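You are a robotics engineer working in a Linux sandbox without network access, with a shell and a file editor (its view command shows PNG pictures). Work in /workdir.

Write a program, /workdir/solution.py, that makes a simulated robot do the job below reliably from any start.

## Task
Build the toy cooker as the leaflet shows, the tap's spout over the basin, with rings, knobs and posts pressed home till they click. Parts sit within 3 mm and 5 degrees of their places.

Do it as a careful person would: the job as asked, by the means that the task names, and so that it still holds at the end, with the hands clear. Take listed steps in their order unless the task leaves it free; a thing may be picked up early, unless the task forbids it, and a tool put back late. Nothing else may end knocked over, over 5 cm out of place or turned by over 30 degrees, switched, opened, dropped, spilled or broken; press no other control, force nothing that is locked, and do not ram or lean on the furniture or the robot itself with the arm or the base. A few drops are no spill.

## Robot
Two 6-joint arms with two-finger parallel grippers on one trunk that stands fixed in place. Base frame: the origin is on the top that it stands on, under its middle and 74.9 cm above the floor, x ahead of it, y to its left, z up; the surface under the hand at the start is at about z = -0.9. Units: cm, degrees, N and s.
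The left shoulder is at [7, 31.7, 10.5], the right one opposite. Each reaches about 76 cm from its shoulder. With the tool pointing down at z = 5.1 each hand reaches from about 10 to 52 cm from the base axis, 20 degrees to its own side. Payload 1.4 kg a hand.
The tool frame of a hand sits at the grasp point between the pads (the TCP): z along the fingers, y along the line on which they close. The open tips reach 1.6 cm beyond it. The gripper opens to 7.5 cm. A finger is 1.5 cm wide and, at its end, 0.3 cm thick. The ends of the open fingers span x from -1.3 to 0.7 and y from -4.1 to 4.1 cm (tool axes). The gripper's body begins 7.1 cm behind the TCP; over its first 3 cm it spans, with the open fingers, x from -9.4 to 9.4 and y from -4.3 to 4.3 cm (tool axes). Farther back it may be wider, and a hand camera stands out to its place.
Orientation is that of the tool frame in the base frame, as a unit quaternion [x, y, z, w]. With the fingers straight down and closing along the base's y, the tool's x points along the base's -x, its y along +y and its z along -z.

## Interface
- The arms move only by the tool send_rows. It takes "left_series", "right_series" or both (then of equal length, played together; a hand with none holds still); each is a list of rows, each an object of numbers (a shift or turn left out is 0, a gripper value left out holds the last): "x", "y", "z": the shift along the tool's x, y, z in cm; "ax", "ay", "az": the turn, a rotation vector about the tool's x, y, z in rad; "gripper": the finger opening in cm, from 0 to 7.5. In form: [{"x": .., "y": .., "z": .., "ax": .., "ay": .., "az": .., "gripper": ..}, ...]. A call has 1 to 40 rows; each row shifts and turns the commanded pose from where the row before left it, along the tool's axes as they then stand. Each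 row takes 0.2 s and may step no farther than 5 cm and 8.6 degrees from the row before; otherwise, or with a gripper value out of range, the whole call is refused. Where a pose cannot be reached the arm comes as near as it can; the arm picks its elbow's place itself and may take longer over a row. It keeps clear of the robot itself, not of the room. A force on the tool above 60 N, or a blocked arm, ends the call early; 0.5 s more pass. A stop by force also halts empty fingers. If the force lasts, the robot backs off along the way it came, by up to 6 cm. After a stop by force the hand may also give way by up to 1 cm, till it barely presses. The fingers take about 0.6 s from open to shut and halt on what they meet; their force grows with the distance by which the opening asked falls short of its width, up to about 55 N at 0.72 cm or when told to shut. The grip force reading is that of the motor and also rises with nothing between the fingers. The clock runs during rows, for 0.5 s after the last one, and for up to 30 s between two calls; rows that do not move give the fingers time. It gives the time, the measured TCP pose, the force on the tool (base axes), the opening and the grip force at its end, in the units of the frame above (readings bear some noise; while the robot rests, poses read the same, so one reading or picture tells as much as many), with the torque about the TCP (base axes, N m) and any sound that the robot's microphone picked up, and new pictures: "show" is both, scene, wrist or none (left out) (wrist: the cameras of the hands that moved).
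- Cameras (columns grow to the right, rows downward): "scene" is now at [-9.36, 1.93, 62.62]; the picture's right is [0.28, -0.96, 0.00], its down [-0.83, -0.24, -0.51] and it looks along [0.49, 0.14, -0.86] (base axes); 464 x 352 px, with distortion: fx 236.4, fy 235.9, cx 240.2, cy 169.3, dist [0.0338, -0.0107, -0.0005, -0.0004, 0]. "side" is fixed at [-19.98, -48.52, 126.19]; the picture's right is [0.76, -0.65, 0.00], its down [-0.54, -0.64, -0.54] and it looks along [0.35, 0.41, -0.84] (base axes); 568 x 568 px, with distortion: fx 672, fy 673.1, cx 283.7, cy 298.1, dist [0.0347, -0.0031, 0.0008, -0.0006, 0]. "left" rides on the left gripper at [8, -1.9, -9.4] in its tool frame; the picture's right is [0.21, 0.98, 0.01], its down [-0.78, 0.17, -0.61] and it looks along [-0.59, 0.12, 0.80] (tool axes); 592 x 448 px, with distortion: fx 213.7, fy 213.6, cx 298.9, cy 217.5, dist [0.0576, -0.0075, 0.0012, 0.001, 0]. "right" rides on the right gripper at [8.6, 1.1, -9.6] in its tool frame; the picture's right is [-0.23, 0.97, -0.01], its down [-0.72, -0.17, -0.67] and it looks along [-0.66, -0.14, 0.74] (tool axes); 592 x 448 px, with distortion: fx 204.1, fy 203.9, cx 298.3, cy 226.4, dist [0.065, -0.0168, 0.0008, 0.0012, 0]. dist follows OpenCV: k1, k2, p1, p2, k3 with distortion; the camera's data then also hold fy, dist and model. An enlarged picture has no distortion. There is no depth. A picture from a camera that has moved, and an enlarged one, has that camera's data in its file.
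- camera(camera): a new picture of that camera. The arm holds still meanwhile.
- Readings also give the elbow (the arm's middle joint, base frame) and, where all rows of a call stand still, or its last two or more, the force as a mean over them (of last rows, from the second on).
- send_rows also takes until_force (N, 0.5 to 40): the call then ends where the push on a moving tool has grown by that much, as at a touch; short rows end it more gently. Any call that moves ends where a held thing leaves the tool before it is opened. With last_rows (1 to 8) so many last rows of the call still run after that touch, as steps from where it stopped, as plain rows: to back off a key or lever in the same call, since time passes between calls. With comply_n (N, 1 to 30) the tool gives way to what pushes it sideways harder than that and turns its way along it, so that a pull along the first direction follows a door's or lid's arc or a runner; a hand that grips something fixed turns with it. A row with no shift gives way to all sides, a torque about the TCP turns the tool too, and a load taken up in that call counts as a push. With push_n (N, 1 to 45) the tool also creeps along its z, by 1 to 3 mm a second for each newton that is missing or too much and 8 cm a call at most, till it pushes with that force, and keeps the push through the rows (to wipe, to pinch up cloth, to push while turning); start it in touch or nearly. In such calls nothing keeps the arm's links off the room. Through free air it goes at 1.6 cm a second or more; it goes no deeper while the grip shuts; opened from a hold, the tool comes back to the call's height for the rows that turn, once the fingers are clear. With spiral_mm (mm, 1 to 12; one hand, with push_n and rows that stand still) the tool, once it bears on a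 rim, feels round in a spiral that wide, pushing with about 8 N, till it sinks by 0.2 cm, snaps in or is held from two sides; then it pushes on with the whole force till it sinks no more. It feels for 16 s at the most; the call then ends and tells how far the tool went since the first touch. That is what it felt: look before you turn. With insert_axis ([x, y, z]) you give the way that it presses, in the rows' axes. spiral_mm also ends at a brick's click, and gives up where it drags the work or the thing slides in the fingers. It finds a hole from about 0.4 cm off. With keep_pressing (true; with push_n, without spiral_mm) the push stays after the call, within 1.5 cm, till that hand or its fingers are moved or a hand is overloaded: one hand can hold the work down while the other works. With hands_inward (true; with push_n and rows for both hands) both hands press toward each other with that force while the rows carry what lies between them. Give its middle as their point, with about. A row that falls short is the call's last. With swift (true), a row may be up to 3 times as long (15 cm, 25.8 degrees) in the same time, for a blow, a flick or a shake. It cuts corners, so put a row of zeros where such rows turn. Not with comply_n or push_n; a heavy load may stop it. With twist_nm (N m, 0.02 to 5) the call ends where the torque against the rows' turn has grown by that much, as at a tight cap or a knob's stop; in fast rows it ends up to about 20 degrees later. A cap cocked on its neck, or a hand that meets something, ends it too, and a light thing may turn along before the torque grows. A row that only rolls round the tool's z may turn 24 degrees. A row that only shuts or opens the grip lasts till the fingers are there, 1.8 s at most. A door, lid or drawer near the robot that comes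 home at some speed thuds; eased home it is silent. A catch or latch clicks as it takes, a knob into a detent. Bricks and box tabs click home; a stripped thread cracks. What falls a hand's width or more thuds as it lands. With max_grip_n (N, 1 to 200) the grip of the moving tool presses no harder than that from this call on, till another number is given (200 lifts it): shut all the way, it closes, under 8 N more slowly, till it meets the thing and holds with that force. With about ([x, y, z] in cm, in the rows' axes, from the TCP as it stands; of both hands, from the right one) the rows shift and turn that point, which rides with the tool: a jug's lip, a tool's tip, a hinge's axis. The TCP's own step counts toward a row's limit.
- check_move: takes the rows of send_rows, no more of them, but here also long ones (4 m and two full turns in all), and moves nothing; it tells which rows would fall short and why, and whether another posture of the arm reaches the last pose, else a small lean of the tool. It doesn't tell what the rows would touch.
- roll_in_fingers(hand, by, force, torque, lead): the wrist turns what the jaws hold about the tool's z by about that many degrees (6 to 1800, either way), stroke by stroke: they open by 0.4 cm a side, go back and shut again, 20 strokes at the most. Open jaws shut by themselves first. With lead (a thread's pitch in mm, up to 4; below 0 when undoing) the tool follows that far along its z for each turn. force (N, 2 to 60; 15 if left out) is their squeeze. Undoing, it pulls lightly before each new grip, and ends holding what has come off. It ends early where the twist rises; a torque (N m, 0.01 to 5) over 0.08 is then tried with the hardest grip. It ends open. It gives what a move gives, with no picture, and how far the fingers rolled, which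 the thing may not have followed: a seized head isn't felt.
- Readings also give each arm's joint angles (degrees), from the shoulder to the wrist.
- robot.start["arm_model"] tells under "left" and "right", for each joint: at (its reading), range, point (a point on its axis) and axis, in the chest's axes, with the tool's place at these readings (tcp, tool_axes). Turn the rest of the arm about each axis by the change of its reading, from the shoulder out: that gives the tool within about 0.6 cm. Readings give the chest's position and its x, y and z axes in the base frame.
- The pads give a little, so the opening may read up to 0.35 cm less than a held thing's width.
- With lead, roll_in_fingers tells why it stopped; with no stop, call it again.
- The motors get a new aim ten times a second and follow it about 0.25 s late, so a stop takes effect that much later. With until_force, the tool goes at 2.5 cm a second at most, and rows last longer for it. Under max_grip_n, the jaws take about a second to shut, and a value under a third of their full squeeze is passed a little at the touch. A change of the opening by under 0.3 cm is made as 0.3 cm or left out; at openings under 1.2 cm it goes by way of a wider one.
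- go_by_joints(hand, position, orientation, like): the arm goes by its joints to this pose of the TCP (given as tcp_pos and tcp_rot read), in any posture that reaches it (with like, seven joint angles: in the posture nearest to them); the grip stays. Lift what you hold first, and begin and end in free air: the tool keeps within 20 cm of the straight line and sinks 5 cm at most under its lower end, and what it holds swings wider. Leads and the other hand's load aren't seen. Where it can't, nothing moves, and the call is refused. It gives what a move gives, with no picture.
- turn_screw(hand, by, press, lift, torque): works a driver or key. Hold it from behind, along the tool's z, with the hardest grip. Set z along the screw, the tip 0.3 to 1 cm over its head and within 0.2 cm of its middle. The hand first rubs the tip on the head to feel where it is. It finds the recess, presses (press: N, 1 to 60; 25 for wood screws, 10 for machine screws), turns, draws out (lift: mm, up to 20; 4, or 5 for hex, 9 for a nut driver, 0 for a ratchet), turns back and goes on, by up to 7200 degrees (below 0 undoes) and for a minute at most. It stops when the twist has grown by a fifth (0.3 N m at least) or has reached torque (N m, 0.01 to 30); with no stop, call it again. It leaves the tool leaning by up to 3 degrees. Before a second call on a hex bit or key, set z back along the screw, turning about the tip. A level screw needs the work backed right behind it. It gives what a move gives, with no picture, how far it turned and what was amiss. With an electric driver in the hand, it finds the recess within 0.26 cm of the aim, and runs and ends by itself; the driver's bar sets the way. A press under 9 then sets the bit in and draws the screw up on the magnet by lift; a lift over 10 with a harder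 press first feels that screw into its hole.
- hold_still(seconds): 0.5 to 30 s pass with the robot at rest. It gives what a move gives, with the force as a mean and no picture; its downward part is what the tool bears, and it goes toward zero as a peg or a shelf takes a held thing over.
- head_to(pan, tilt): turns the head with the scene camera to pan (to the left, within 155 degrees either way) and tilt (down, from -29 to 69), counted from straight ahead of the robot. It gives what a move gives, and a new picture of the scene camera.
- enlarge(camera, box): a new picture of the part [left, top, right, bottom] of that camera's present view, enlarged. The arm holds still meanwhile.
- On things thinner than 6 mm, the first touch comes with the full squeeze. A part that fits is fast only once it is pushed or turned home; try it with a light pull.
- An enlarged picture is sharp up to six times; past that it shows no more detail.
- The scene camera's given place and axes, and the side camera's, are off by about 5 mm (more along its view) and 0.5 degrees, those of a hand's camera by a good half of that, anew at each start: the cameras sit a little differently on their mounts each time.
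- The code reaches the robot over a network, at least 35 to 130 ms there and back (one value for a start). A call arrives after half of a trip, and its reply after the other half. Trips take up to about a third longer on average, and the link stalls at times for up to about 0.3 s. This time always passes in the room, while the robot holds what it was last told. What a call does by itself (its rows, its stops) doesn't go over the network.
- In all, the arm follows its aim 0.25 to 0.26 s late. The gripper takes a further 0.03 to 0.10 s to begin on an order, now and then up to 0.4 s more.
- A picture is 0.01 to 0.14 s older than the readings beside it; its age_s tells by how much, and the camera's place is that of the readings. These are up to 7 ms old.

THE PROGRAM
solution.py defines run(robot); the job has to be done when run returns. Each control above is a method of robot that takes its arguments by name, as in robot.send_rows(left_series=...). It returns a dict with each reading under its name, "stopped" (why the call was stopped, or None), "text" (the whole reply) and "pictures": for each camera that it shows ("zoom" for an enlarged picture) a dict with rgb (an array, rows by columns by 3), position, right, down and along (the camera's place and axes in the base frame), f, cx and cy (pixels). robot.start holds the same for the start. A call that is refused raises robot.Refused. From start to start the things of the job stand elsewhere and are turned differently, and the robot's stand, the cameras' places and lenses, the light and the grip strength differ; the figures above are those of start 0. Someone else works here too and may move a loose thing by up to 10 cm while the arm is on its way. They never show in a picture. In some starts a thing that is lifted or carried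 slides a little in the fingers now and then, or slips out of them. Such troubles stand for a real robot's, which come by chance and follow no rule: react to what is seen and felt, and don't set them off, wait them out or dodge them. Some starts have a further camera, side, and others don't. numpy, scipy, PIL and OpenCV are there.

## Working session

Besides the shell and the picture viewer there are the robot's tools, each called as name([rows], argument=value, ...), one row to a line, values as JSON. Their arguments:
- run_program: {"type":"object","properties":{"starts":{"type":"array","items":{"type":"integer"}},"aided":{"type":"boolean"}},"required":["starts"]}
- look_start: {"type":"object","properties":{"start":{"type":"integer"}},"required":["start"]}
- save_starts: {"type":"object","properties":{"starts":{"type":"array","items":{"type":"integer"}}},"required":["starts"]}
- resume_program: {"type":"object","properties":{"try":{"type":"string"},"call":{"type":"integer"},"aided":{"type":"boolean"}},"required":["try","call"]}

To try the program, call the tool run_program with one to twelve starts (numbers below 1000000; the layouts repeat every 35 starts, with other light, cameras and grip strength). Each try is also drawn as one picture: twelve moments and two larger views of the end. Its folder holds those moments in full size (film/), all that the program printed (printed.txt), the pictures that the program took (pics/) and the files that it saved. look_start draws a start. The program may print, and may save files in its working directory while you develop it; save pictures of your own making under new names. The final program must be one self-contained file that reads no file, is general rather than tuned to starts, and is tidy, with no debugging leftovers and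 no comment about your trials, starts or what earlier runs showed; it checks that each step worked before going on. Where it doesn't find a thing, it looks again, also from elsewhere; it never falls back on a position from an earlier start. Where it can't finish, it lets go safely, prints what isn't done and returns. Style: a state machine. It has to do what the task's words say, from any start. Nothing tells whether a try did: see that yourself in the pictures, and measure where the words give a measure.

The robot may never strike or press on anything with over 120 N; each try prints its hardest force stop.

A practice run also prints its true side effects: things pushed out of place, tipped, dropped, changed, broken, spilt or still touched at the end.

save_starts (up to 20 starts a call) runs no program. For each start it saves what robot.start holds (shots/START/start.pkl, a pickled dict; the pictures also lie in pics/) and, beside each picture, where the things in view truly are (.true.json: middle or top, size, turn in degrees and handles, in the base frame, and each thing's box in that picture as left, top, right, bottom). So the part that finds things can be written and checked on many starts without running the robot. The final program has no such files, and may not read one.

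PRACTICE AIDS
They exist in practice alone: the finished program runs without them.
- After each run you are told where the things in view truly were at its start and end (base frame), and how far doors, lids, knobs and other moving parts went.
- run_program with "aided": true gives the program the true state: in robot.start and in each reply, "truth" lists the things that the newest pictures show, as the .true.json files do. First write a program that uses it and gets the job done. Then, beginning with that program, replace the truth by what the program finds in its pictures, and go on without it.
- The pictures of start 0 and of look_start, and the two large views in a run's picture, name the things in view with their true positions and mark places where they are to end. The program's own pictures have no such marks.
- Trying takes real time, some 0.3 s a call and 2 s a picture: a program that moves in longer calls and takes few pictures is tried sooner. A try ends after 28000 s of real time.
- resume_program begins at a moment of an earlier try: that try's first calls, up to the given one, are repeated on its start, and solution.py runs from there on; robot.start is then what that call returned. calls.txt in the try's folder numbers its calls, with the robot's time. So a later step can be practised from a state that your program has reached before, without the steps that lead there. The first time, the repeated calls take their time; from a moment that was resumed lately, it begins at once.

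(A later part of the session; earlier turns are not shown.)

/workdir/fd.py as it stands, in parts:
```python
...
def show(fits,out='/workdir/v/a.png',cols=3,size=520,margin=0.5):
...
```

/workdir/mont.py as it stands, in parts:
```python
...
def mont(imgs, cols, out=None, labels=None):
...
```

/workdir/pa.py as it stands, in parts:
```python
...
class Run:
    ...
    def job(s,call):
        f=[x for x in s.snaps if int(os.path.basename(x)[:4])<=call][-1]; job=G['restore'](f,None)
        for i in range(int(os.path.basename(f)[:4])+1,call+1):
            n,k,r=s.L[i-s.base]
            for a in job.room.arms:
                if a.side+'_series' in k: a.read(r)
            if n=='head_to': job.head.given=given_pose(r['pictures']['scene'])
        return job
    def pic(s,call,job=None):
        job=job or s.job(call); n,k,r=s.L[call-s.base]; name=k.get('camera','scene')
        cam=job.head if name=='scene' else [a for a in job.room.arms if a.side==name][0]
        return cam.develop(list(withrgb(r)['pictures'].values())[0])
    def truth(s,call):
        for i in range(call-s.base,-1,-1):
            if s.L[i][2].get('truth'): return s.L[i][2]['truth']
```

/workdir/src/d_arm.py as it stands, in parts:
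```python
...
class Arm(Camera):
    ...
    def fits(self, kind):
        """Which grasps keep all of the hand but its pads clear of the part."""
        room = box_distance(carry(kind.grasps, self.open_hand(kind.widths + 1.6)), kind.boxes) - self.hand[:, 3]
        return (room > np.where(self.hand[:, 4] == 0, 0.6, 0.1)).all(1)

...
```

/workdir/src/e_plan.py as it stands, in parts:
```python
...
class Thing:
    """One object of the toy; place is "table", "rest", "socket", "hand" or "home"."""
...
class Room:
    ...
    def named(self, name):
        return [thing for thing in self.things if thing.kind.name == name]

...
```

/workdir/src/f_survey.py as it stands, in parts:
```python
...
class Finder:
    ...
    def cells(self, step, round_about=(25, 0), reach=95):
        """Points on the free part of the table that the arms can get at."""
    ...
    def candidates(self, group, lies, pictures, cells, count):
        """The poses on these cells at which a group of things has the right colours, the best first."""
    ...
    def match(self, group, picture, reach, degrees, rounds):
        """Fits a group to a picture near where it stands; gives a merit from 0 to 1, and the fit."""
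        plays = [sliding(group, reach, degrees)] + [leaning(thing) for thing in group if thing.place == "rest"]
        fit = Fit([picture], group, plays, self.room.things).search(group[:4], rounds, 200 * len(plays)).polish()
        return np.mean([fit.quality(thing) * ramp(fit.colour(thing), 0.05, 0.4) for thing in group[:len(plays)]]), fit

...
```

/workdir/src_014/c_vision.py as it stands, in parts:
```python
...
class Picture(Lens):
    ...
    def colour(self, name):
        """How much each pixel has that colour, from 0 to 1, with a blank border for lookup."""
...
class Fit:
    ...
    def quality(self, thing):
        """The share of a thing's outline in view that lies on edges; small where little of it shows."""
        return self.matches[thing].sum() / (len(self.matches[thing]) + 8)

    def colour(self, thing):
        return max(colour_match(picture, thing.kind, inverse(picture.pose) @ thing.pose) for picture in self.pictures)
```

run_program(starts=[12,27,5,4], aided=true)

```text
start 12: the program ran to its end; ended at 635 s after 353 calls; force stops 0; side effects: none; picture: runs/015_start12/film.png
truly, at the start (base frame, cm): toy cooker block middle [30.3, -4.2, 2.9], turned 79.0 degrees; toy sink basin middle [32.6, -30.8, 0.4], turned -171.0 degrees; toy tap middle [16.6, 24.1, 0.0], turned 119.0 degrees; tiled back board middle [41.8, 27.1, 4.8], turned 93.0 degrees; red toy plank middle [39.9, -46.5, -0.1], turned 73.0 degrees; toy hob ring middle [23.5, -35.3, -0.1], turned -13.0 degrees; toy hob ring middle [15.4, -53.0, -0.1], turned -151.0 degrees; red toy knob middle [21.3, -43.2, 0.1], turned -25.0 degrees; red toy knob middle [17.1, -22.5, 0.1], turned -119.0 degrees; blue toy knob middle [44.6, -11.2, 0.1], turned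 -42.0 degrees; grooved post middle [36.3, 35.2, 6.8], turned 93.0 degrees; grooved post middle [37.3, 18.5, 6.8], turned 93.0 degrees; parts rest middle [39.0, 27.0, 0.2], turned -87.0 degrees; leaflet middle [62.4, -16.5, 12.0], turned -99.0 degrees; pencil case middle [53.3, -66.2, 2.4], turned -115.0 degrees; ball of twine middle [77.9, 39.2, 2.6], turned -56.0 degrees
truly, at the end (base frame, cm): toy cooker block middle [30.3, -4.2, 2.9], turned 79.0 degrees; toy sink basin middle [32.6, -30.8, 0.4], turned -171.0 degrees; toy tap middle [16.6, 24.1, 0.0], turned 119.0 degrees; tiled back board middle [23.6, -2.8, 10.7], turned 79.0 degrees; red toy plank middle [23.6, -2.9, 16.7], turned -101.0 degrees; toy hob ring middle [23.5, -35.3, -0.1], turned -13.0 degrees; toy hob ring middle [15.4, -53.0, -0.1], turned -151.0 degrees; red toy knob middle [21.3, -43.2, 0.1], turned -25.0 degrees; red toy knob middle [17.1, -22.5, 0.1], turned -119.0 degrees; blue toy knob middle [44.6, -11.2, 0.1], turned -42.0 degrees; grooved post middle [25.9, 8.5, 10.4], turned -101.0 degrees; grooved post middle [21.3, -14.3, 10.4], turned 79.0 degrees
The cooker is built.

start 27: the program ran to its end; ended at 595 s after 322 calls; force stops 0; side effects: none; picture: runs/015_start27/film.png
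truly, at the start (base frame, cm): toy cooker block middle [34.0, 19.1, 2.8], turned 169.0 degrees; toy sink basin middle [21.8, -22.1, 0.4], turned -152.0 degrees; toy tap middle [48.1, 44.9, -0.1], turned -63.0 degrees; tiled back board middle [32.3, 51.6, 4.7], turned 103.0 degrees; red toy plank middle [38.6, -17.5, -0.1], turned -98.0 degrees; toy hob ring middle [9.7, 10.3, -0.2], turned -32.0 degrees; toy hob ring middle [49.0, -16.6, -0.2], turned -118.0 degrees; red toy knob middle [25.6, 4.4, 0.1], turned 31.0 degrees; red toy knob middle [39.7, 2.2, 0.1], turned 155.0 degrees; blue toy knob middle [29.4, -2.1, 0.1], turned 72.0 degrees; grooved post middle [26.0, 58.6, 6.6], turned 103.0 degrees; grooved post middle [29.8, 42.5, 6.6], turned -77.0 degrees; pencil case middle [53.4, -40.1, 1.9], turned -130.0 degrees; parts rest middle [30.0, 51.1, 0.2], turned -77.0 degrees; leaflet middle [64.9, 8.4, 12.3], turned -94.0 degrees
truly, at the end (base frame, cm): toy cooker block middle [34.0, 19.1, 2.8], turned 169.0 degrees; toy sink basin middle [27.4, 20.9, 4.9], turned -102.0 degrees; toy tap middle [26.8, 17.9, 7.0], turned 169.0 degrees; tiled back board middle [32.3, 51.6, 4.7], turned 103.0 degrees; red toy plank middle [38.6, -17.5, -0.1], turned -98.0 degrees; toy hob ring middle [9.7, 10.3, -0.2], turned -32.0 degrees; toy hob ring middle [49.0, -16.6, -0.2], turned -118.0 degrees; red toy knob middle [25.6, 4.4, 0.1], turned 31.0 degrees; red toy knob middle [39.7, 2.2, 0.1], turned 155.0 degrees; blue toy knob middle [29.4, -2.1, 0.1], turned 72.0 degrees; grooved post middle [26.0, 58.6, 6.6], turned 103.0 degrees; grooved post middle [29.8, 42.5, 6.6], turned -77.0 degrees; parts rest middle [30.0, 51.1, 0.2], turned -77.0 degrees; leaflet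 middle [64.9, 8.4, 12.3], turned -94.0 degrees

start 5: the program ran to its end; ended at 1034 s after 679 calls; force stops 0; side effects: none; picture: runs/015_start5/film.png
truly, at the start (base frame, cm): toy cooker block middle [20.3, -5.2, 3.3], turned -89.0 degrees; toy sink basin middle [11.9, -42.9, 1.0], turned 26.0 degrees; toy tap middle [40.5, 10.8, 0.6], turned -129.0 degrees; tiled back board middle [32.9, 30.7, 5.2], turned 100.0 degrees; red toy plank middle [49.7, -39.2, 0.5], turned 79.0 degrees; toy hob ring middle [29.8, -34.3, 0.5], turned 163.0 degrees; toy hob ring middle [45.4, -6.4, 0.5], turned -173.0 degrees; red toy knob middle [24.7, -41.4, 0.7], turned 74.0 degrees; red toy knob middle [24.5, -23.9, 0.7], turned 58.0 degrees; blue toy knob middle [39.4, -8.1, 0.7], turned 7.0 degrees; grooved post middle [27.4, 37.8, 7.0], turned 100.0 degrees; grooved post middle [30.0, 22.2, 7.0], turned 98.0 degrees; parts rest middle [30.7, 30.3, 0.8], turned -80.0 degrees; leaflet middle [61.7, 3.3, 13.8], turned -78.0 degrees; pencil case middle [68.6, -51.2, 3.0], turned -146.0 degrees; ball of twine middle [64.8, 58.5, 3.2], turned -24.0 degrees
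truly, at the end (base frame, cm): toy cooker block middle [20.3, -5.2, 3.3], turned -89.0 degrees; toy sink basin middle [19.8, -11.6, 5.3], turned 117.0 degrees; toy tap middle [25.4, -11.5, 7.3], turned 91.0 degrees; tiled back board middle [32.9, 30.7, 5.2], turned 100.0 degrees; red toy plank middle [49.7, -39.2, 0.5], turned 79.0 degrees; toy hob ring middle [29.8, -34.3, 0.5], turned 163.0 degrees; toy hob ring middle [45.4, -6.4, 0.5], turned -173.0 degrees; red toy knob middle [24.7, -41.4, 0.7], turned 74.0 degrees; red toy knob middle [24.5, -23.9, 0.7], turned 58.0 degrees; blue toy knob middle [39.4, -8.1, 0.7], turned 7.0 degrees; grooved post middle [27.4, 37.8, 7.0], turned 100.0 degrees; grooved post middle [30.0, 22.2, 7.0], turned 98.0 degrees
place: the tap does not go in
place: the tap does not go in
choose: the tap is out of reach
choose: the tap is out of reach
choose: the tap is out of reach
choose: the tap is out of reach
choose: the tap is out of reach
choose: the tap is out of reach
Not put in: tap, ring, ring, red knob, red knob, blue knob, post, post, board, plank

start 4: the program ran to its end; ended at 462 s after 260 calls; force stops 0; side effects: none; picture: runs/015_start4/film.png
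truly, at the start (base frame, cm): toy cooker block middle [30.9, 18.7, 3.6], turned -84.0 degrees; toy sink basin middle [49.9, 4.7, 1.1], turned -120.0 degrees; toy tap middle [51.9, 33.9, 0.6], turned -31.0 degrees; tiled back board middle [35.4, 46.9, 5.6], turned 58.0 degrees; red toy plank middle [53.2, -21.5, 0.6], turned 3.0 degrees; toy hob ring middle [26.9, -12.5, 0.5], turned -28.0 degrees; toy hob ring middle [43.5, -2.7, 0.5], turned 92.0 degrees; red toy knob middle [8.1, -2.5, 0.8], turned 35.0 degrees; red toy knob middle [50.9, 24.0, 0.8], turned 31.0 degrees; blue toy knob middle [25.1, -18.4, 0.8], turned -171.0 degrees; grooved post middle [35.9, 56.6, 7.6], turned 58.0 degrees; grooved post middle [27.0, 42.1, 7.6], turned 58.0 degrees; parts rest middle [33.3, 48.2, 0.9], turned -122.0 degrees; leaflet middle [67.5, 16.6, 12.7], turned -98.0 degrees; pencil case middle [68.6, -38.7, 2.6], turned -95.0 degrees
truly, at the end (base frame, cm): toy cooker block middle [24.1, 7.9, 3.6], turned -87.0 degrees; toy sink basin middle [23.9, 0.9, 5.8], turned -147.0 degrees; toy tap middle [27.1, 1.1, 7.9], turned -87.0 degrees; tiled back board middle [35.4, 46.9, 5.6], turned 58.0 degrees; red toy plank middle [53.2, -21.5, 0.6], turned 3.0 degrees; toy hob ring middle [41.4, -12.0, 0.5], turned -44.0 degrees; toy hob ring middle [43.5, -2.7, 0.5], turned 92.0 degrees; red toy knob middle [8.1, -2.5, 0.8], turned 35.0 degrees; blue toy knob middle [25.1, -18.4, 0.8], turned -171.0 degrees; grooved post middle [35.9, 56.6, 7.6], turned 58.0 degrees; grooved post middle [27.0, 42.1, 7.6], turned 58.0 degrees; leaflet middle [67.5, 16.6, 12.7], turned -98.0 degrees; parts rest middle [33.3, 48.2, 0.9], turned -122.0 degrees
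arrange: stopped in row 4 (left hand): the held thing left the tool; the commanded pose is now the measured o
```

```bash
cd /workdir; cat > nt <<'E'
#!/bin/bash
# nt run [from to] : condensed notes
f=/workdir/runs/$1/notes.txt
if [ -n "$2" ]; then awk -v a=$2 -v b=$3 '{n=substr($1,2)+0} n>=a&&n<=b' $f | grep -v '== ' | sed 's/  */ /g; s/\[ /[/g' | cut -c1-150
else grep -v '  enter\|  lower\|  push\|sight\|== \|at grasp\|width\|locate\|measure q\|  look\|HEARD\|SIZED\|left \[\|right \[' $f | sed 's/  */ /g; s/\[ /[/g; s/\[0. 0. 1.\]//' | cut -c1-150; fi
E
chmod +x nt; ./nt 015_start5 | head -50
```

```text
[14 3] FOUND rest [30.38 30.44] 0.78 
[64 23] chi [0. 0. 0. 0. 1. 1. 1. 1. 0. 0. 1. 0. 0. 1. 0. 0. 1. 0. 1. 1. 1. 0. 1. 1.] L 25.06420249619171 -0.12162242341475304
[70 24] FOUND plank [48.42 -39.02] 0.60 
[71 25] FOUND rest [29.57 30.57] 0.79 
[76 27] FOUND ring [44.22 -6.23] 0.75 
[77 27] FOUND ring [28.63 -34.1 ] 0.79 
[78 28] FOUND red knob [23.29 -23.73] 0.62 
[79 29] FOUND red knob [23.43 -41.13] 0.63 
[84 34] FOUND tap [39.43 11.04] 0.44 [-1. 0. -0.05]
[114 38] FOUND blue knob [38.16 -7.83] 0.64 
[117 38] FOUND basin [10.61 -42.5 ] 0.81 
[117 40] CHOSE basin 1.5 right 7 home tilt 10
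[159 44] SEATED basin 0.03 -0.03 0.5 False
[163 48] CHOSE tap 13.5 left 1 table tilt 108
[187 53] CHOSE tap 7.0 right 53 socket tilt 45
[378 62] TROUBLE the tap does not go in
[400 69] CHOSE tap 8.3 right 53 socket tilt 45
[591 80] TROUBLE the tap does not go in
[612 84] confirm tap 0.16
[619 89] FOUND tap [38.18 -30.91] 0.45 [-1. 0. -0.05]
[619 93] CHOSE tap 10.9 right 51 socket tilt 52
[664 96] TROUBLE the tap is out of reach
[667 96] TROUBLE the tap is out of reach
[670 97] TROUBLE the tap is out of reach
[673 97] TROUBLE the tap is out of reach
[676 98] TROUBLE the tap is out of reach
[679 98] TROUBLE the tap is out of reach
```

```bash
cd /workdir && ./nt 015_start5 65 225 | grep -v "lower\|FOUND" | awk '!/enter/ || NR>62' | head -75; ls runs/015_start5/ov | sed -n 1,40p | tr '\n' ' '
```

```text
[69 23] SIZED leaflet 0.59 [(array([60.68, 3.78]), np.float64(1.042))]
[70 24] look plank [48.9 -39.31] 0.60
[71 25] look rest [29.66 29.95] 0.79
[72 26] look basin [39.34 12.32] 0.13
[73 26] look basin [62.63 -69.69] 0.02
[74 26] look basin [61.62 58.89] 0.20
[75 26] look basin [59.59 69.02] 0.02
[76 27] look ring [44.04 -5.97] 0.75
[77 27] look ring [29.03 -33.98] 0.79
[78 28] look red knob [22.35 -23.68] 0.62
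[79 29] look red knob [23.27 -41.05] 0.63
[80 30] look blue knob [36.98 -8.13] 0.38
[81 33] look tap [38.69 11.69] 0.44
[82 33] look tap [39.68 11.69] 0.41
[83 34] look tap [59.63 -50.13] 0.13
[84 34] look tap [40.68 -66.08] 0.00
[87 34] look basin [-7.23 -26.15] 0.00
[88 34] look basin [-5.2 -49.44] 0.00
[89 34] look basin [-4.19 -60.58] 0.00
[90 34] look basin [-3.18 -67.66] 0.00
[95 35] look basin [-12.29 42.69] 0.00
[99 35] look basin [71.74 32.57] 0.02
[100 35] look basin [6.95 42.69] 0.00
[101 36] look basin [71.74 29.53] 0.02
[102 36] look basin [70.73 35.6 ] 0.02
[110 37] look basin [75.79 -17.04] 0.03
[111 37] look basin [36.31 30.54] 0.00
[112 37] look basin [36.31 27.51] 0.00
[113 37] look basin [46.43 20.42] 0.00
[114 38] look blue knob [38.81 -9.05] 0.64
[117 38] look basin [11. -42.35] 0.81
[117 40] CHOSE basin 1.5 right 7 home tilt 10
[120 40] locate basin q 0.79 c 0.71 [-0. 0.03 0.02 0. 0. 0. ]
[124 41] locate basin q 0.78 c 0.72 [0.07 0.02 -0.02 0. 0. 0. ]
[125 41] at grasp [0.02 -0.09 -0.01 -0.06 0.01 0.16]
[126 41] width 5.1 5.20 [0.05 -0.03 0.14 -0.21 -0.17 0.26]
[132 41] measure q 0.82 0.79 n 301 229 blk [-0.06 -0.1 0.05 -0.07 0.04 -0.05] part [-0.04 -0.02 0.06 -0.33 0.5 -0.02]
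[136 42] measure q 0.81 0.80 n 278 227 blk [-0.02 0. -0.04 -0.04 0.02 0.02] part [0.04 -0.06 -0.01 -0.22 0.01 0.04]
[153 43] measure q 0.81 0.80 n 204 204 blk [-0.01 0.03 0.04 0. 0.01 -0.05] part [0.01 0.05 0.02 0.46 -0.05 -0.01]
[159 43] measure q 0.84 0.83 n 290 263 blk [-0.12 0.02 -0.02 -0.01 0.01 0.22] part [-0.11 0.05 -0.05 -0.4 0.29 0.22]
[159 44] SEATED basin 0.03 -0.03 0.5 False
[163 48] CHOSE tap 13.5 left 1 table tilt 108
[166 48] locate tap q 0.57 c 0.96 [0.05 0.05 -0.19 -0. 0. -0.15]
[170 48] locate tap q 0.59 c 0.87 [0.03 0. 0.08 0. 0. -0.05]
[171 48] at grasp [-0.01 -0.03 0.03 0.16 -0.09 0.02]
[172 48] width 3.86 4.08 [0.02 0.05 0.12 -0.08 -0.08 0.14]
[187 53] CHOSE tap 7.0 right 53 socket tilt 45
[190 53] locate tap q 0.55 c 0.82 [-0. 0.23 -0.07 0. 0. 1.87]
[194 53] locate tap q 0.60 c 0.73 [0.03 -0.13 0.08 0. -0. -0.4 ]
[198 53] at grasp [0.07 0.02 0.03 0.08 0.16 0.34]
[199 53] width 3.74 4.08 [0.05 0.03 0. 0.01 0.27 0.45]
[205 54] measure q 0.77 0.50 n 225 169 blk [0.17 0.06 -0.01 -0.03 0.01 -0.32] part [0.01 -0.06 -0.04 0.58 -0.48 -0.39]
[205 54] measure q 0.67 0.51 n 225 143 blk [0.17 0.06 -0.01 -0.02 0.01 -0.32] part [0.28 -0.05 -0.47 0.06 -5.82 0.29]
[209 55] measure q 0.72 0.52 n 243 128 blk [-0.03 0.03 0.01 0.02 -0.02 0.14] part [0. -0.02 -0.01 0.1 0.06 0.05]
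[210 55] enter [-0.01 -0.06 1.11 -0.04 0.19 -0.09] 0.16 [-1.3 0. 0. ]
[211 55] enter [0. -0.02 0.87 -0.13 0.21 -0.14] 0.11 [-0.4 0.8 0.6]
[212 55] enter [-0.03 -0.01 0.53 -0.13 0.22 -0.17] -0.05 [1.2 0.1 0.1]
[213 55] enter [-0.07 -0.06 0.42 -0.17 0.22 -0.07] 0.02 [1.4 -0.3 0.4]
[214 55] enter [-0.02 0.06 0.21 0.12 0.07 -0.16] -0.13 [0. -0.1 -0.8]
[215 55] enter [-0.02 0.02 -0.02 -0.02 -0.01 0.35] -0.18 [0.1 1.9 0.9]
[216 55] enter [-0.02 -0.04 -0.22 -0.11 0.04 0.1 ] -0.08 [0.4 -0.3 0.4]
[217 55] enter [-0.06 0.09 -0.47 0.18 -0.05 -0.04] -0.04 [1.5 2.8 1.2]
120_locate_0.jpg 124_locate_0.jpg 130_measure_0.jpg 130_measure_1.jpg 130_measure_2.jpg 134_measure_0.jpg 134_measure_1.jpg 134_measure_2.jpg 151_measure_0.jpg 151_measure_1.jpg 151_measure_2.jpg 156_measure_0.jpg 156_measure_1.jpg 156_measure_2.jpg 166_locate_0.jpg 170_locate_0.jpg 190_locate_0.jpg 194_locate_0.jpg 203_measure_0.jpg 203_measure_1.jpg 203_measure_2.jpg 207_measure_0.jpg 207_measure_1.jpg 207_measure_2.jpg 226_measure_0.jpg 226_measure_1.jpg 226_measure_2.jpg 234_measure_0.jpg 234_measure_1.jpg 234_measure_2.jpg 255_measure_0.jpg 255_measure_1.jpg 255_measure_2.jpg 263_measure_0.jpg 263_measure_1.jpg 263_measure_2.jpg 288_measure_0.jpg 288_measure_1.jpg 288_measure_2.jpg 310_measure_0.jpg 
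```

```bash
cd /workdir && ./nt 015_start5 218 240; cd runs/015_start5/ov; python3 ../../../mont.py /workdir/v/a.png 3 0.62 194_locate_0.jpg 207_measure_1.jpg 207_measure_2.jpg 226_measure_0.jpg 226_measure_1.jpg 226_measure_2.jpg; cat /workdir/mont.py
```

```text
[218 55] lower [-0. 0.14 0.87 0.53 -0.29 0.02] 0.17 [-0.6 0.5 -0.1]
[219 55] lower [0.21 0.19 0.85 0.73 -0.91 -0.17] 0.43 [-1.2 -0.9 2.4]
[220 55] lower [0.22 0.25 0.82 0.76 -0.99 0.18] 0.70 [0.2 0.8 2.9]
[221 55] lower [0.28 0.23 0.75 0.56 -0.99 0.02] 0.94 [0.4 -0.9 3.5]
[222 55] lower [0.36 0.16 0.73 0.65 -1.27 -0.36] 1.20 [0.3 -0.9 4.5]
[223 55] lower [0.27 0.17 0.72 0.62 -0.9 -0.23] 1.50 [0. -0.6 3.3]
[228 56] measure q 0.68 0.45 n 241 143 blk [-0.01 -0.01 -0.02 -0.01 -0.01 -0.01] part [-0.01 -0.08 -0.02 -0.05 0.15 0.03]
[228 56] measure q 0.69 0.42 n 240 144 blk [-0.01 -0.01 -0.02 -0.01 -0.01 -0.01] part [0.04 -0.06 0.01 -0.03 -1.25 0.07]
[236 57] measure q 0.72 0.51 n 238 123 blk [0.02 0. 0.01 0.03 -0. 0. ] part [-0.02 -0.01 -0. 0.14 1.19 -0.13]
[237 57] enter [-0.17 -0.12 0.91 0.08 0.9 -0.21] -0.02 [0.8 2.5 1.9]
[238 57] enter [0. -0.12 0.84 -0.13 0.02 -0.24] -0.04 [1.5 0.7 -0.1]
[239 57] enter [-0.02 0.02 0.7 -0.18 0.02 -0.14] -0.11 [0.9 0. 0.7]
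[240 57] enter [-0.02 0.1 0.58 -0.1 -0.01 0.11] -0.05 [1.1 2.1 0.6]
import sys, cv2, numpy as np
def mont(imgs, cols, out=None, labels=None):
    h=max(i.shape[0] for i in imgs); w=max(i.shape[1] for i in imgs)
    rows=(len(imgs)+cols-1)//cols
    M=np.zeros((rows*h,cols*w,3),np.uint8)
    for k,i in enumerate(imgs):
        i=i.copy()
        if i.ndim==2: i=cv2.cvtColor(i,cv2.COLOR_GRAY2BGR)
        if labels: cv2.putText(i,str(labels[k]),(4,16),cv2.FONT_HERSHEY_SIMPLEX,0.55,(0,255,255),2)
        M[(k//cols)*h:(k//cols)*h+i.shape[0],(k%cols)*w:(k%cols)*w+i.shape[1]]=i
    if out: cv2.imwrite(out,M)
    return M
if __name__=='__main__':
    out=sys.argv[1]; cols=int(sys.argv[2]); sc=float(sys.argv[3])
    fs=sys.argv[4:]
    imgs=[cv2.resize(cv2.imread(f),None,fx=sc,fy=sc,interpolation=cv2.INTER_AREA if sc<1 else cv2.INTER_CUBIC) for f in fs]
    mont(imgs,cols,out,[f.replace('pics/','').replace('.png','')[-22:] for f in fs])
```

View /workdir/v/a.png

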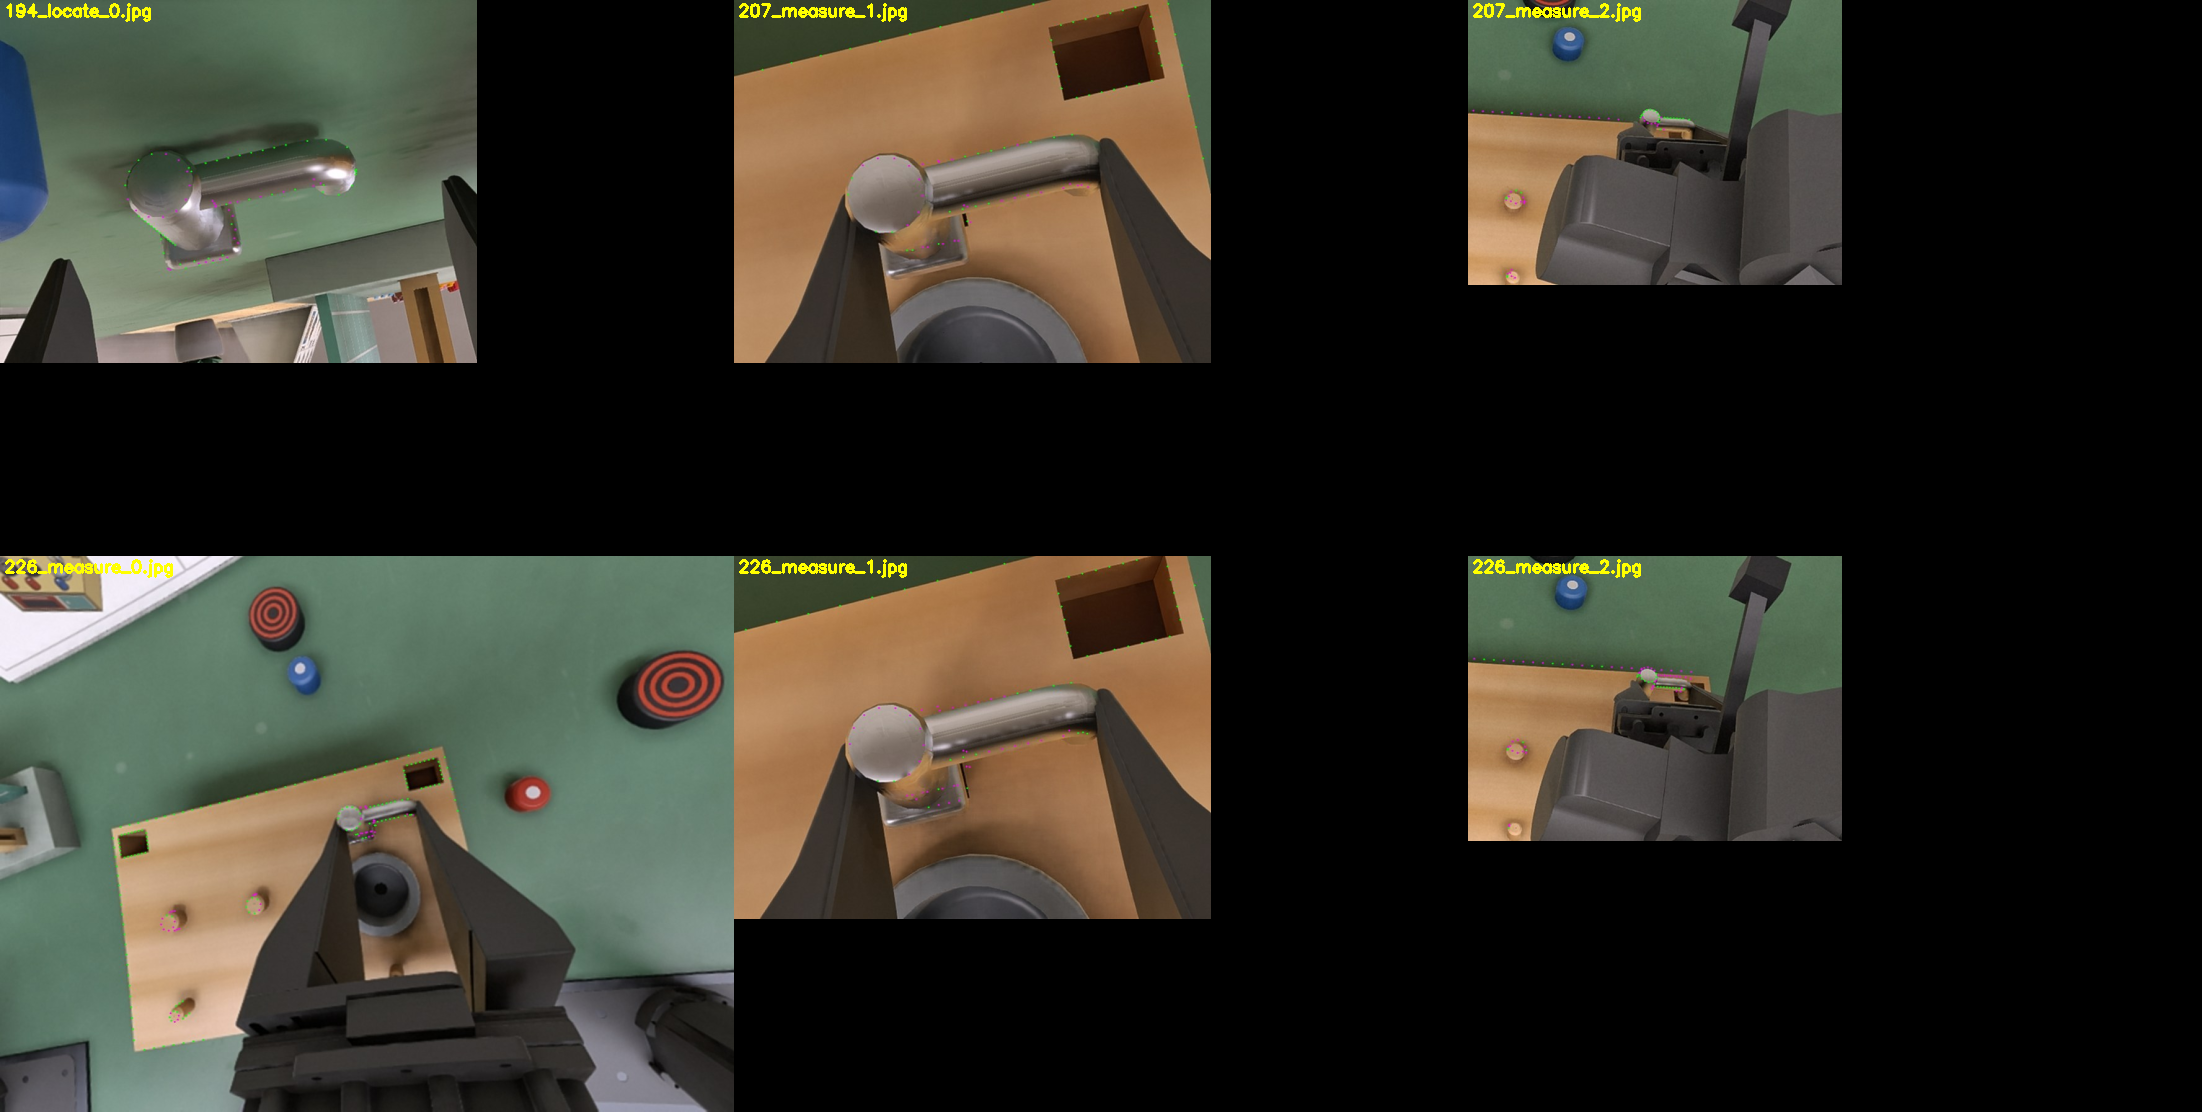

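```bash
cd /workdir && cat fd.py; ./py <<'E'
from pa import *
r=Run('015_start5')
for c in (166,194,204,208,227,235,400,670):
    T=r.truth(c); print(c,[{k:v for k,v in t.items() if k not in('name','box')} for t in T if 'tap' in t['name']])
E
./nt 015_start27 | grep -v FOUND; ./nt 015_start4 | grep -v "FOUND.* $"
```

```text
"""fd.py: fit dims. groups: list of (pictures, thing, plays-maker, others)"""
from pa import *
def fitdims(make,D,keys,groups,prior=0.1,rounds=7,extra=None,reach=0.2):
    d0=np.array([D[k] for k in keys]); n=len(keys)
    fits=[Fit(p,[t],pl,o) for p,t,pl,o in groups]
    def setd(v):
        for k,x in zip(keys,v): D[k]=float(x)
        ks={}
        for p,t,pl,o in groups:
            if t.kind.scale not in ks: ks[t.kind.scale]=make(t.kind.scale)
            t.kind=ks[t.kind.scale]
    d=d0.copy()
    for it in range(rounds):
        setd(d); obs=[]
        for fi,f in enumerate(fits):
            for p,t,pts,nr in f.sights(f.things,4000):
                eye=(inverse(t.pose)@p.pose)[:3,3]; allp=t.kind.outline(eye)[0]; idx=length(pts[:,None]-allp).argmin(1)
                th=carry(inverse(p.pose)@t.pose,pts); u=p.project(th); pc=p.focal[0]/th[:,2]
                o,c=p.seek(u,nr,np.clip(reach*.75**it*pc,2,14)); obs.append((fi,p,t,eye,idx,len(allp),u+o[:,None]*nr,nr,np.sqrt(c)/np.hypot(.5,.01*pc)))
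        base=[t.kind.outline(eye)[0][idx] for fi,p,t,eye,idx,*_ in obs]; der=[]
        for j in range(n):
            for e in (1e-5,-1e-5):
                setd(d+e*np.eye(n)[j]); o=[t.kind.outline(eye)[0] for fi,p,t,eye,*_ in obs]
                if all(len(a)==b[5] for a,b in zip(o,obs)): break
            der.append([(a[b[4]]-c)/e for a,b,c in zip(o,obs,base)])
        setd(d); cuts=np.cumsum([n]+[len(f.values) for f in fits])
        def res(x):
            out=[(x[:n]-d0)/prior,x[n:]]
            if extra: out.append(np.array(extra(dict(D,**dict(zip(keys,x[:n])))))/0.003)
            for i,(fi,p,t,eye,idx,_,u,nr,w) in enumerate(obs):
                pts=base[i]+sum((x[j]-d[j])*der[j][i] for j in range(n))
                r=w*((p.project(carry(fits[fi].seen(p,t,x[cuts[fi]:cuts[fi+1]]),pts))-u)*nr).sum(1); k=max(3*.7**it,1)
                out.append(np.sign(r)*k*np.sqrt(np.log1p((r/k)**2)))
            return np.concatenate(out)
        s=least_squares(res,np.concatenate([d]+[f.values for f in fits]),method='lm',max_nfev=600); x=s.x; d=x[:n]
        for i,f in enumerate(fits): f.adopt(x[cuts[i]:cuts[i+1]])
    setd(d); sd=np.sqrt(np.diag(np.linalg.inv(s.jac.T@s.jac)))[:n]
    print(', '.join('%s=%.3f(%.3f)'%a for a in zip(keys,d,sd)))
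    for f in fits: f.polish(0.05,1); print('q %.2f'%f.quality(f.things[0]),G['change'](f,f.things[0]))
    return fits
def show(fits,out='/workdir/v/a.png',cols=3,size=520,margin=0.5):
    ims=[]
    for f in fits:
        for p,t,pts,nr in f.sights(f.things[-1:],4000):
            u=p.pixels(carry(t.pose,pts)); c0=(u.min(0)+u.max(0))/2; w=np.ptp(u,axis=0).max()*1.15; k=size/w
            M=np.array([[k,0,size/2-k*c0[0]],[0,k,size/2-k*c0[1]]]); im=cv2.warpAffine(p.rgb[:,:,::-1],M,(size,size),flags=cv2.INTER_CUBIC)
            d,c=p.seek(u,nr,np.full(len(u),3.0))
            for a,dd,cc in zip(u@M[:,:2].T+M[:,2],d,c): cv2.circle(im,tuple(np.round(a*16).astype(int)),18,(0,255,0) if cc>.4 and abs(dd)<1.2 else (255,0,255),-1,cv2.LINE_AA,4)
            ims.append(im)
    from mont import mont; mont(ims,cols,out)
166 [{'centre': [40.5, 10.8, 0.6], 'size': [1.7, 4.3, 5.9], 'yaw': -129.0, 'tilt': 93, 'foot_top_z': [-0.4, 1.6]}]
194 [{'centre': [36.2, -0.1, 0.6], 'size': [1.7, 4.3, 5.9], 'yaw': 91.0, 'tilt': 93, 'foot_top_z': [-0.4, 1.6]}]
204 [{'centre': [23.9, -13.2, 12.3], 'size': [1.7, 4.3, 5.9], 'yaw': 3.0, 'tilt': 3, 'foot_top_z': [9.2, 15.4]}]
208 [{'centre': [23.7, -12.9, 10.6], 'size': [1.7, 4.3, 5.9], 'yaw': 3.0, 'tilt': 7, 'foot_top_z': [7.4, 13.7]}]
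227 [{'centre': [24.1, -12.8, 8.7], 'size': [1.7, 4.3, 5.9], 'yaw': 3.0, 'tilt': 6, 'foot_top_z': [5.5, 11.8]}]
235 [{'centre': [23.6, -12.8, 10.5], 'size': [1.7, 4.3, 5.9], 'yaw': 3.0, 'tilt': 8, 'foot_top_z': [7.3, 13.7]}]
400 [{'centre': [39.6, -30.5, 0.6], 'size': [1.7, 4.3, 5.9], 'yaw': -6.0, 'tilt': 93, 'foot_top_z': [-0.4, 1.5]}]
670 [{'centre': [25.4, -11.5, 7.3], 'size': [1.7, 4.3, 5.9], 'yaw': 91.0, 'tilt': 0, 'foot_top_z': [4.3, 10.3]}]
[65 23] chi [0. 0. 0. 0. 1. 0. 0. 1. 0. 1. 3. 0. 2. 1. 1. 1. 1. 0. 1. 2. 1. 1. 0. 2.] L 26.282134156641465 -0.9342161720251758
[138 47] CHOSE basin 2.5 left 3 home tilt 24
[187 50] SEATED basin 0.04 -0.03 0.3 False
[227 62] CHOSE tap 7.3 left 53 socket tilt 45
[276 65] CHOSE tap 0.4 left 183 home tilt 12
[322 70] SEATED tap 0.12 0.00 0.7 False
[65 23] chi [0. 0. 0. 0. 1. 0. 0. 2. 0. 0. 1. 1. 1. 1. 0. 0. 1. 2. 1. 0. 0. 0. 1. 2.] L 27.039985542968136 0.03237499172060404
[87 35] FOUND tap [51.56 33.89] 0.51 [-1. 0. -0.05]
[87 45] STAND [-8. -12.] 0 3.2683861106273757 0 ['ring']
[114 46] STAND [-8. -12.] 0 0.26838611062737583 0 []
[127 47] drag [-2.51 2.12 0.1 ] [-2.18 2.36 0.05 -2.59 -2.55 1.18] 4.34 [4.6 12.1 1.3]
[129 47] drag [-2.11 2.22 -1.42] [-4.24 4.22 -0.08 -8.68 -8.31 1.73] 4.37 [8. 12.9 1.6]
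[131 48] drag [-1.11 1.44 -2.3 ] [-5.25 5.3 -0.27 -11.1 -10.3 2.74] 4.39 [8.2 12.8 3.2]
[133 48] drag [-1.04 1.09 -2.66] [-5.91 6.25 -0.74 -12.81 -11.5 4.52] 4.27 [10.6 13.9 5.8]
[134 48] STOPPED stopped in row 4 (left hand): the held thing left the tool; the commanded pose is now the measured one
[134 48] TROUBLE stopped in row 4 (left hand): the held thing left the tool; the commanded pose is now the measured one
[144 50] CHOSE basin 1.8 left 3 home tilt 24
[188 53] SEATED basin 0.04 -0.02 0.1 False
[192 57] CHOSE tap 13.1 left 47 table tilt 78
[215 58] CHOSE tap 6.6 left 7 home tilt 58
[260 62] SEATED tap 0.06 -0.09 0.4 False
```

```bash
cd /workdir && ./nt 015_start27 66 228 | grep "look\|FOUND" | awk '{ if ($2!="look" || $NF>0.2) print }' | cut -c1-60 | tr '\n' ';'; ./nt 015_start4 66 88 | grep "look" | cut -c1-60 | tr '\n' ';';  ./nt 015_start12 66 100 | grep "look" | cut -c1-60 | tr '\n' ';'; ./py <<'E'
from pa import *
from mont import mont
ims=[]
for run,cs in (('015_start27',(80,81,82)),('015_start5',(80,81,612))):
    r=Run(run)
    for c in cs: ims.append(cv2.resize(r.pic(c).rgb[:,:,::-1],(300,300),interpolation=cv2.INTER_AREA))
mont(ims,6,'/workdir/v/a.png')
E
```

```text
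[71 24] look plank [39.29 -18.04] 0.66;[71 24] FOUND plank [39.71 -17.43] 0.66 [0. 0. 1.];[73 26] look rest [30.38 51.01] 0.80;[73 26] FOUND rest [30.81 51.25] 0.80 [0. 0. 1.];[74 26] look basin [23.07 -22.38] 0.79;[74 26] FOUND basin [22.92 -22.04] 0.79 [0. 0. 1.];[75 26] look ring [10.81 10.05] 0.74;[75 26] FOUND ring [10.63 10.34] 0.74 [0. 0. 1.];[76 27] look ring [50.2 -16.21] 0.72;[76 27] FOUND ring [50.19 -16.43] 0.72 [0. 0. 1.];[77 28] look red knob [25.67 4.35] 0.39;[78 28] look red knob [39.47 2.51] 0.60;[78 28] FOUND red knob [40.79 2.42] 0.60 [0. 0. 1.];[79 29] look red knob [58.79 -33.36] 0.28;[80 29] look red knob [51.43 -47.16] 0.11;[81 29] look red knob [49.59 -44.4 ] 0.23;[82 30] look red knob [57.87 -37.04] 0.26;[83 30] look blue knob [29.35 -2.08] 0.36;[84 33] look tap [48.79 45.94] 0.46;[85 34] look tap [46.78 43.93] 0.45;[86 34] look tap [46.78 43.93] 0.43;[87 35] look tap [46.78 43.93] 0.43;[87 35] FOUND tap [49.04 45.38] 0.46 [-1. 0. -0.05];[92 36] look blue knob [30.27 -3.92] 0.09;[99 37] look red knob [55.11 -49.92] 0.17;[100 38] look red knob [51.43 -48.08] 0.18;[111 39] look red knob [27.51 4.35] 0.23;[116 40] look red knob [56.03 -43.48] 0.06;[117 40] look red knob [54.19 -49. ] 0.16;[120 41] look red knob [55.11 -39.8 ] 0.09;[121 42] look red knob [63.39 -53.6 ] 0.26;[122 42] look red knob [61.55 -38.88] 0.31;[123 42] look red knob [61.55 -50.84] 0.26;[128 43] look red knob [50.51 -43.48] 0.15;[129 43] look red knob [52.35 -40.72] 0.08;[130 44] look red knob [56.03 -37.04] 0.08;[131 44] look red knob [58.79 -35.2 ] 0.16;[136 45] look red knob [27.51 5.27] 0.33;[196 52] look red knob [25.67 4.35] 0.42;[197 52] look red knob [58.79 -33.36] 0.21;[198 52] look red knob [51.43 -47.16] 0.18;[199 52] look red knob [58.79 -37.04] 0.30;[200 53] look blue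 knob [29.35 -2.08] 0.41;[207 55] look red knob [26.59 5.27] 0.27;[212 56] look red knob [51.43 -46.24] 0.12;[213 56] look red knob [53.27 -39.8 ] 0.08;[214 56] look red knob [56.03 -37.04] 0.08;[215 57] look red knob [51.43 -42.56] 0.15;[226 58] look red knob [27.51 3.43] 0.65;[226 58] FOUND red knob [26.62 4.47] 0.65 [0. 0. 1.];[227 59] look blue knob [31.19 -2.08] 0.62;[227 59] FOUND blue knob [30.47 -2.02] 0.62 [0. 0. 1.];[71 24] look plank [53.29 -21.65] 0.65;[72 25] look rest [33.29 48.38] 0.76;[73 26] look basin [50.41 4.83] 0.82;[74 26] look ring [26.53 -12.69] 0.78;[75 26] look ring [42.79 -2.53] 0.78;[76 27] look red knob [49.12 23.2 ] 0.54;[77 28] look red knob [49.12 23.2 ] 0.68;[78 29] look red knob [68.51 -31.28] 0.23;[79 29] look red knob [68.51 -46.98] 0.17;[80 29] look red knob [68.51 -36.83] 0.12;[82 29] look red knob [6.64 -2.66] 0.61;[83 30] look blue knob [24.19 -17.43] 0.61;[84 33] look tap [51.52 33.61] 0.48;[85 33] look tap [51.52 33.61] 0.51;[86 34] look tap [49.5 31.58] 0.48;[87 35] look tap [49.5 31.58] 0.46;[70 25] look plank [38.28 -47.05] 0.62;[71 26] look rest [38.51 27.26] 0.77;[72 27] look basin [32.5 -31.45] 0.82;[73 27] look ring [14.01 -53.5 ] 0.73;[74 27] look ring [22.11 -35.28] 0.71;[75 28] look red knob [19.35 -42.49] 0.65;[76 29] look red knob [14.75 -22.23] 0.22;[77 29] look red knob [50.67 -66.44] 0.14;[78 30] look red knob [55.28 -58.15] 0.25;[80 30] look red knob [50.67 -77.5 ] 0.17;[81 31] look blue knob [42.38 -11.17] 0.50;[82 31] look blue knob [42.38 -11.17] 0.52;[83 31] look blue knob [42.38 -11.17] 0.52;[84 31] look blue knob [42.38 -11.17] 0.52;[86 34] look tap [15.75 23.03] 0.47;[87 35] look tap [15.75 24.04] 0.49;[88 35] look tap [15.75 24.04] 0.50;[90 35] look tap [48.03 -77.85] 0.23;
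```

View /workdir/v/a.png

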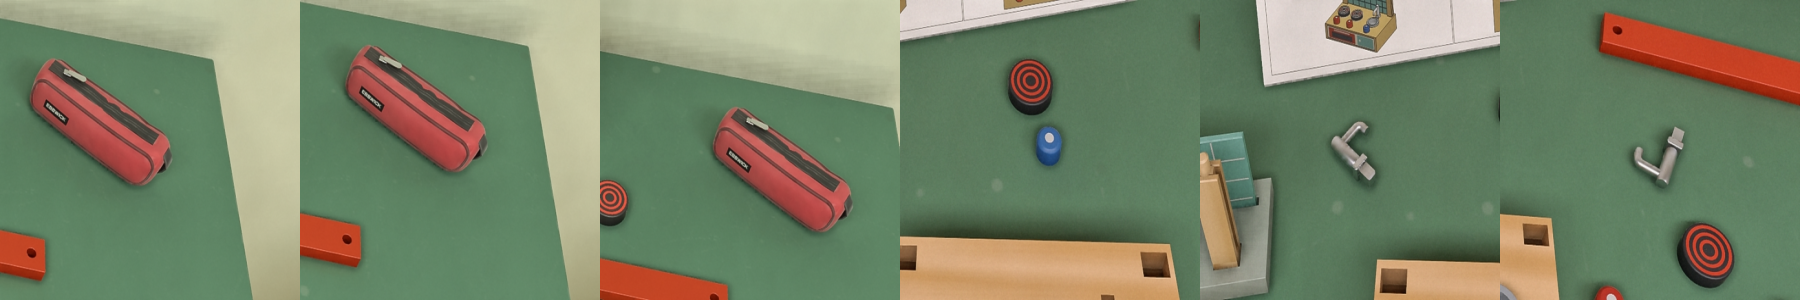

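```bash
cd /workdir && ./py <<'E'
from fd import *
r=Run('015_start5'); job=r.job(117); F=job.finder; fits=[]
for c,name in ((80,'blue knob'),(81,'tap')):
    p=r.pic(c); t=job.room.named(name)[0]; job.room.things.remove(t); k=t.kind; print(t.middle)
    for pose in F.candidates([t],k.lies,[p],F.cells(0.7+k.radius/30,t.middle-(1.2,0,0),3),7):
        th=Thing(k,pose); m0=th.middle; m,fit=F.match([th],p,0.4+k.radius/25,8,5); print(m0,pose[2,:3],'->',th.middle,'%.2f q %.2f c %.2f'%(m,fit.quality(th),fit.colour(th)))
        if len(fits)in(0,2): fits.append(fit)
    m,fit=F.match([t],p,0.1,2,3); print('true',m,t.middle); fits.append(fit)
show(fits,cols=4,size=400)
E
```

```text
[38.16 -7.83  0.8 ]
[37.03 -7.75  1.18] [-1.  0.  0.] -> [37.67 -7.75  1.2 ] 0.37 q 0.37 c 0.88
[37.8  -7.75  0.81] [-0.  0. -1.] -> [37.99 -7.77  0.81] 0.51 q 0.51 c 0.90
[37.8  -7.75  1.18] [-1.  0.  0.] -> [37.8  -8.07  1.18] 0.22 q 0.22 c 0.84
[37.8  -7.75  1.18] [-1.  0.  0.] -> [37.93 -7.8   1.18] 0.37 q 0.37 c 0.88
[37.8  -7.75  0.81] [0. 0. 1.] -> [38.21 -7.84  0.81] 0.58 q 0.58 c 0.85
[37.03 -7.75  1.18] [-1.  0.  0.] -> [37.27 -7.99  1.18] 0.24 q 0.24 c 0.92
[37.8  -7.75  1.18] [-1.  0.  0.] -> [37.88 -7.88  1.18] 0.31 q 0.31 c 0.83
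true 0.5777205409337489 [38.2  -7.84  0.83]
[39.43 11.04  0.6 ]
[36.86 11.31  1.03] [0.   0.79 0.62] -> [37.06 11.77  1.04] 0.19 q 0.19 c 0.81
[39.32 10.49  0.62] [-1.    0.   -0.05] -> [39.42 11.03  0.61] 0.43 q 0.43 c 0.97
[37.68 12.95  0.62] [-1.    0.   -0.05] -> [37.59 12.93  0.62] 0.13 q 0.13 c 0.91
[37.68 12.95  0.62] [ 1.    0.   -0.05] -> [37.34 12.71  0.61] 0.35 q 0.35 c 0.79
[40.13 11.31  0.62] [ 1.    0.   -0.05] -> [39.4  10.87  0.6 ] 0.18 q 0.18 c 0.85
[37.68 12.13  1.03] [0.   0.79 0.62] -> [37.46 12.24  1.02] 0.22 q 0.22 c 0.86
[38.5  12.95  1.03] [0.   0.79 0.62] -> [38.82 12.57  1.03] 0.20 q 0.20 c 0.85
true 0.4319047867949151 [39.43 11.03  0.59]
```

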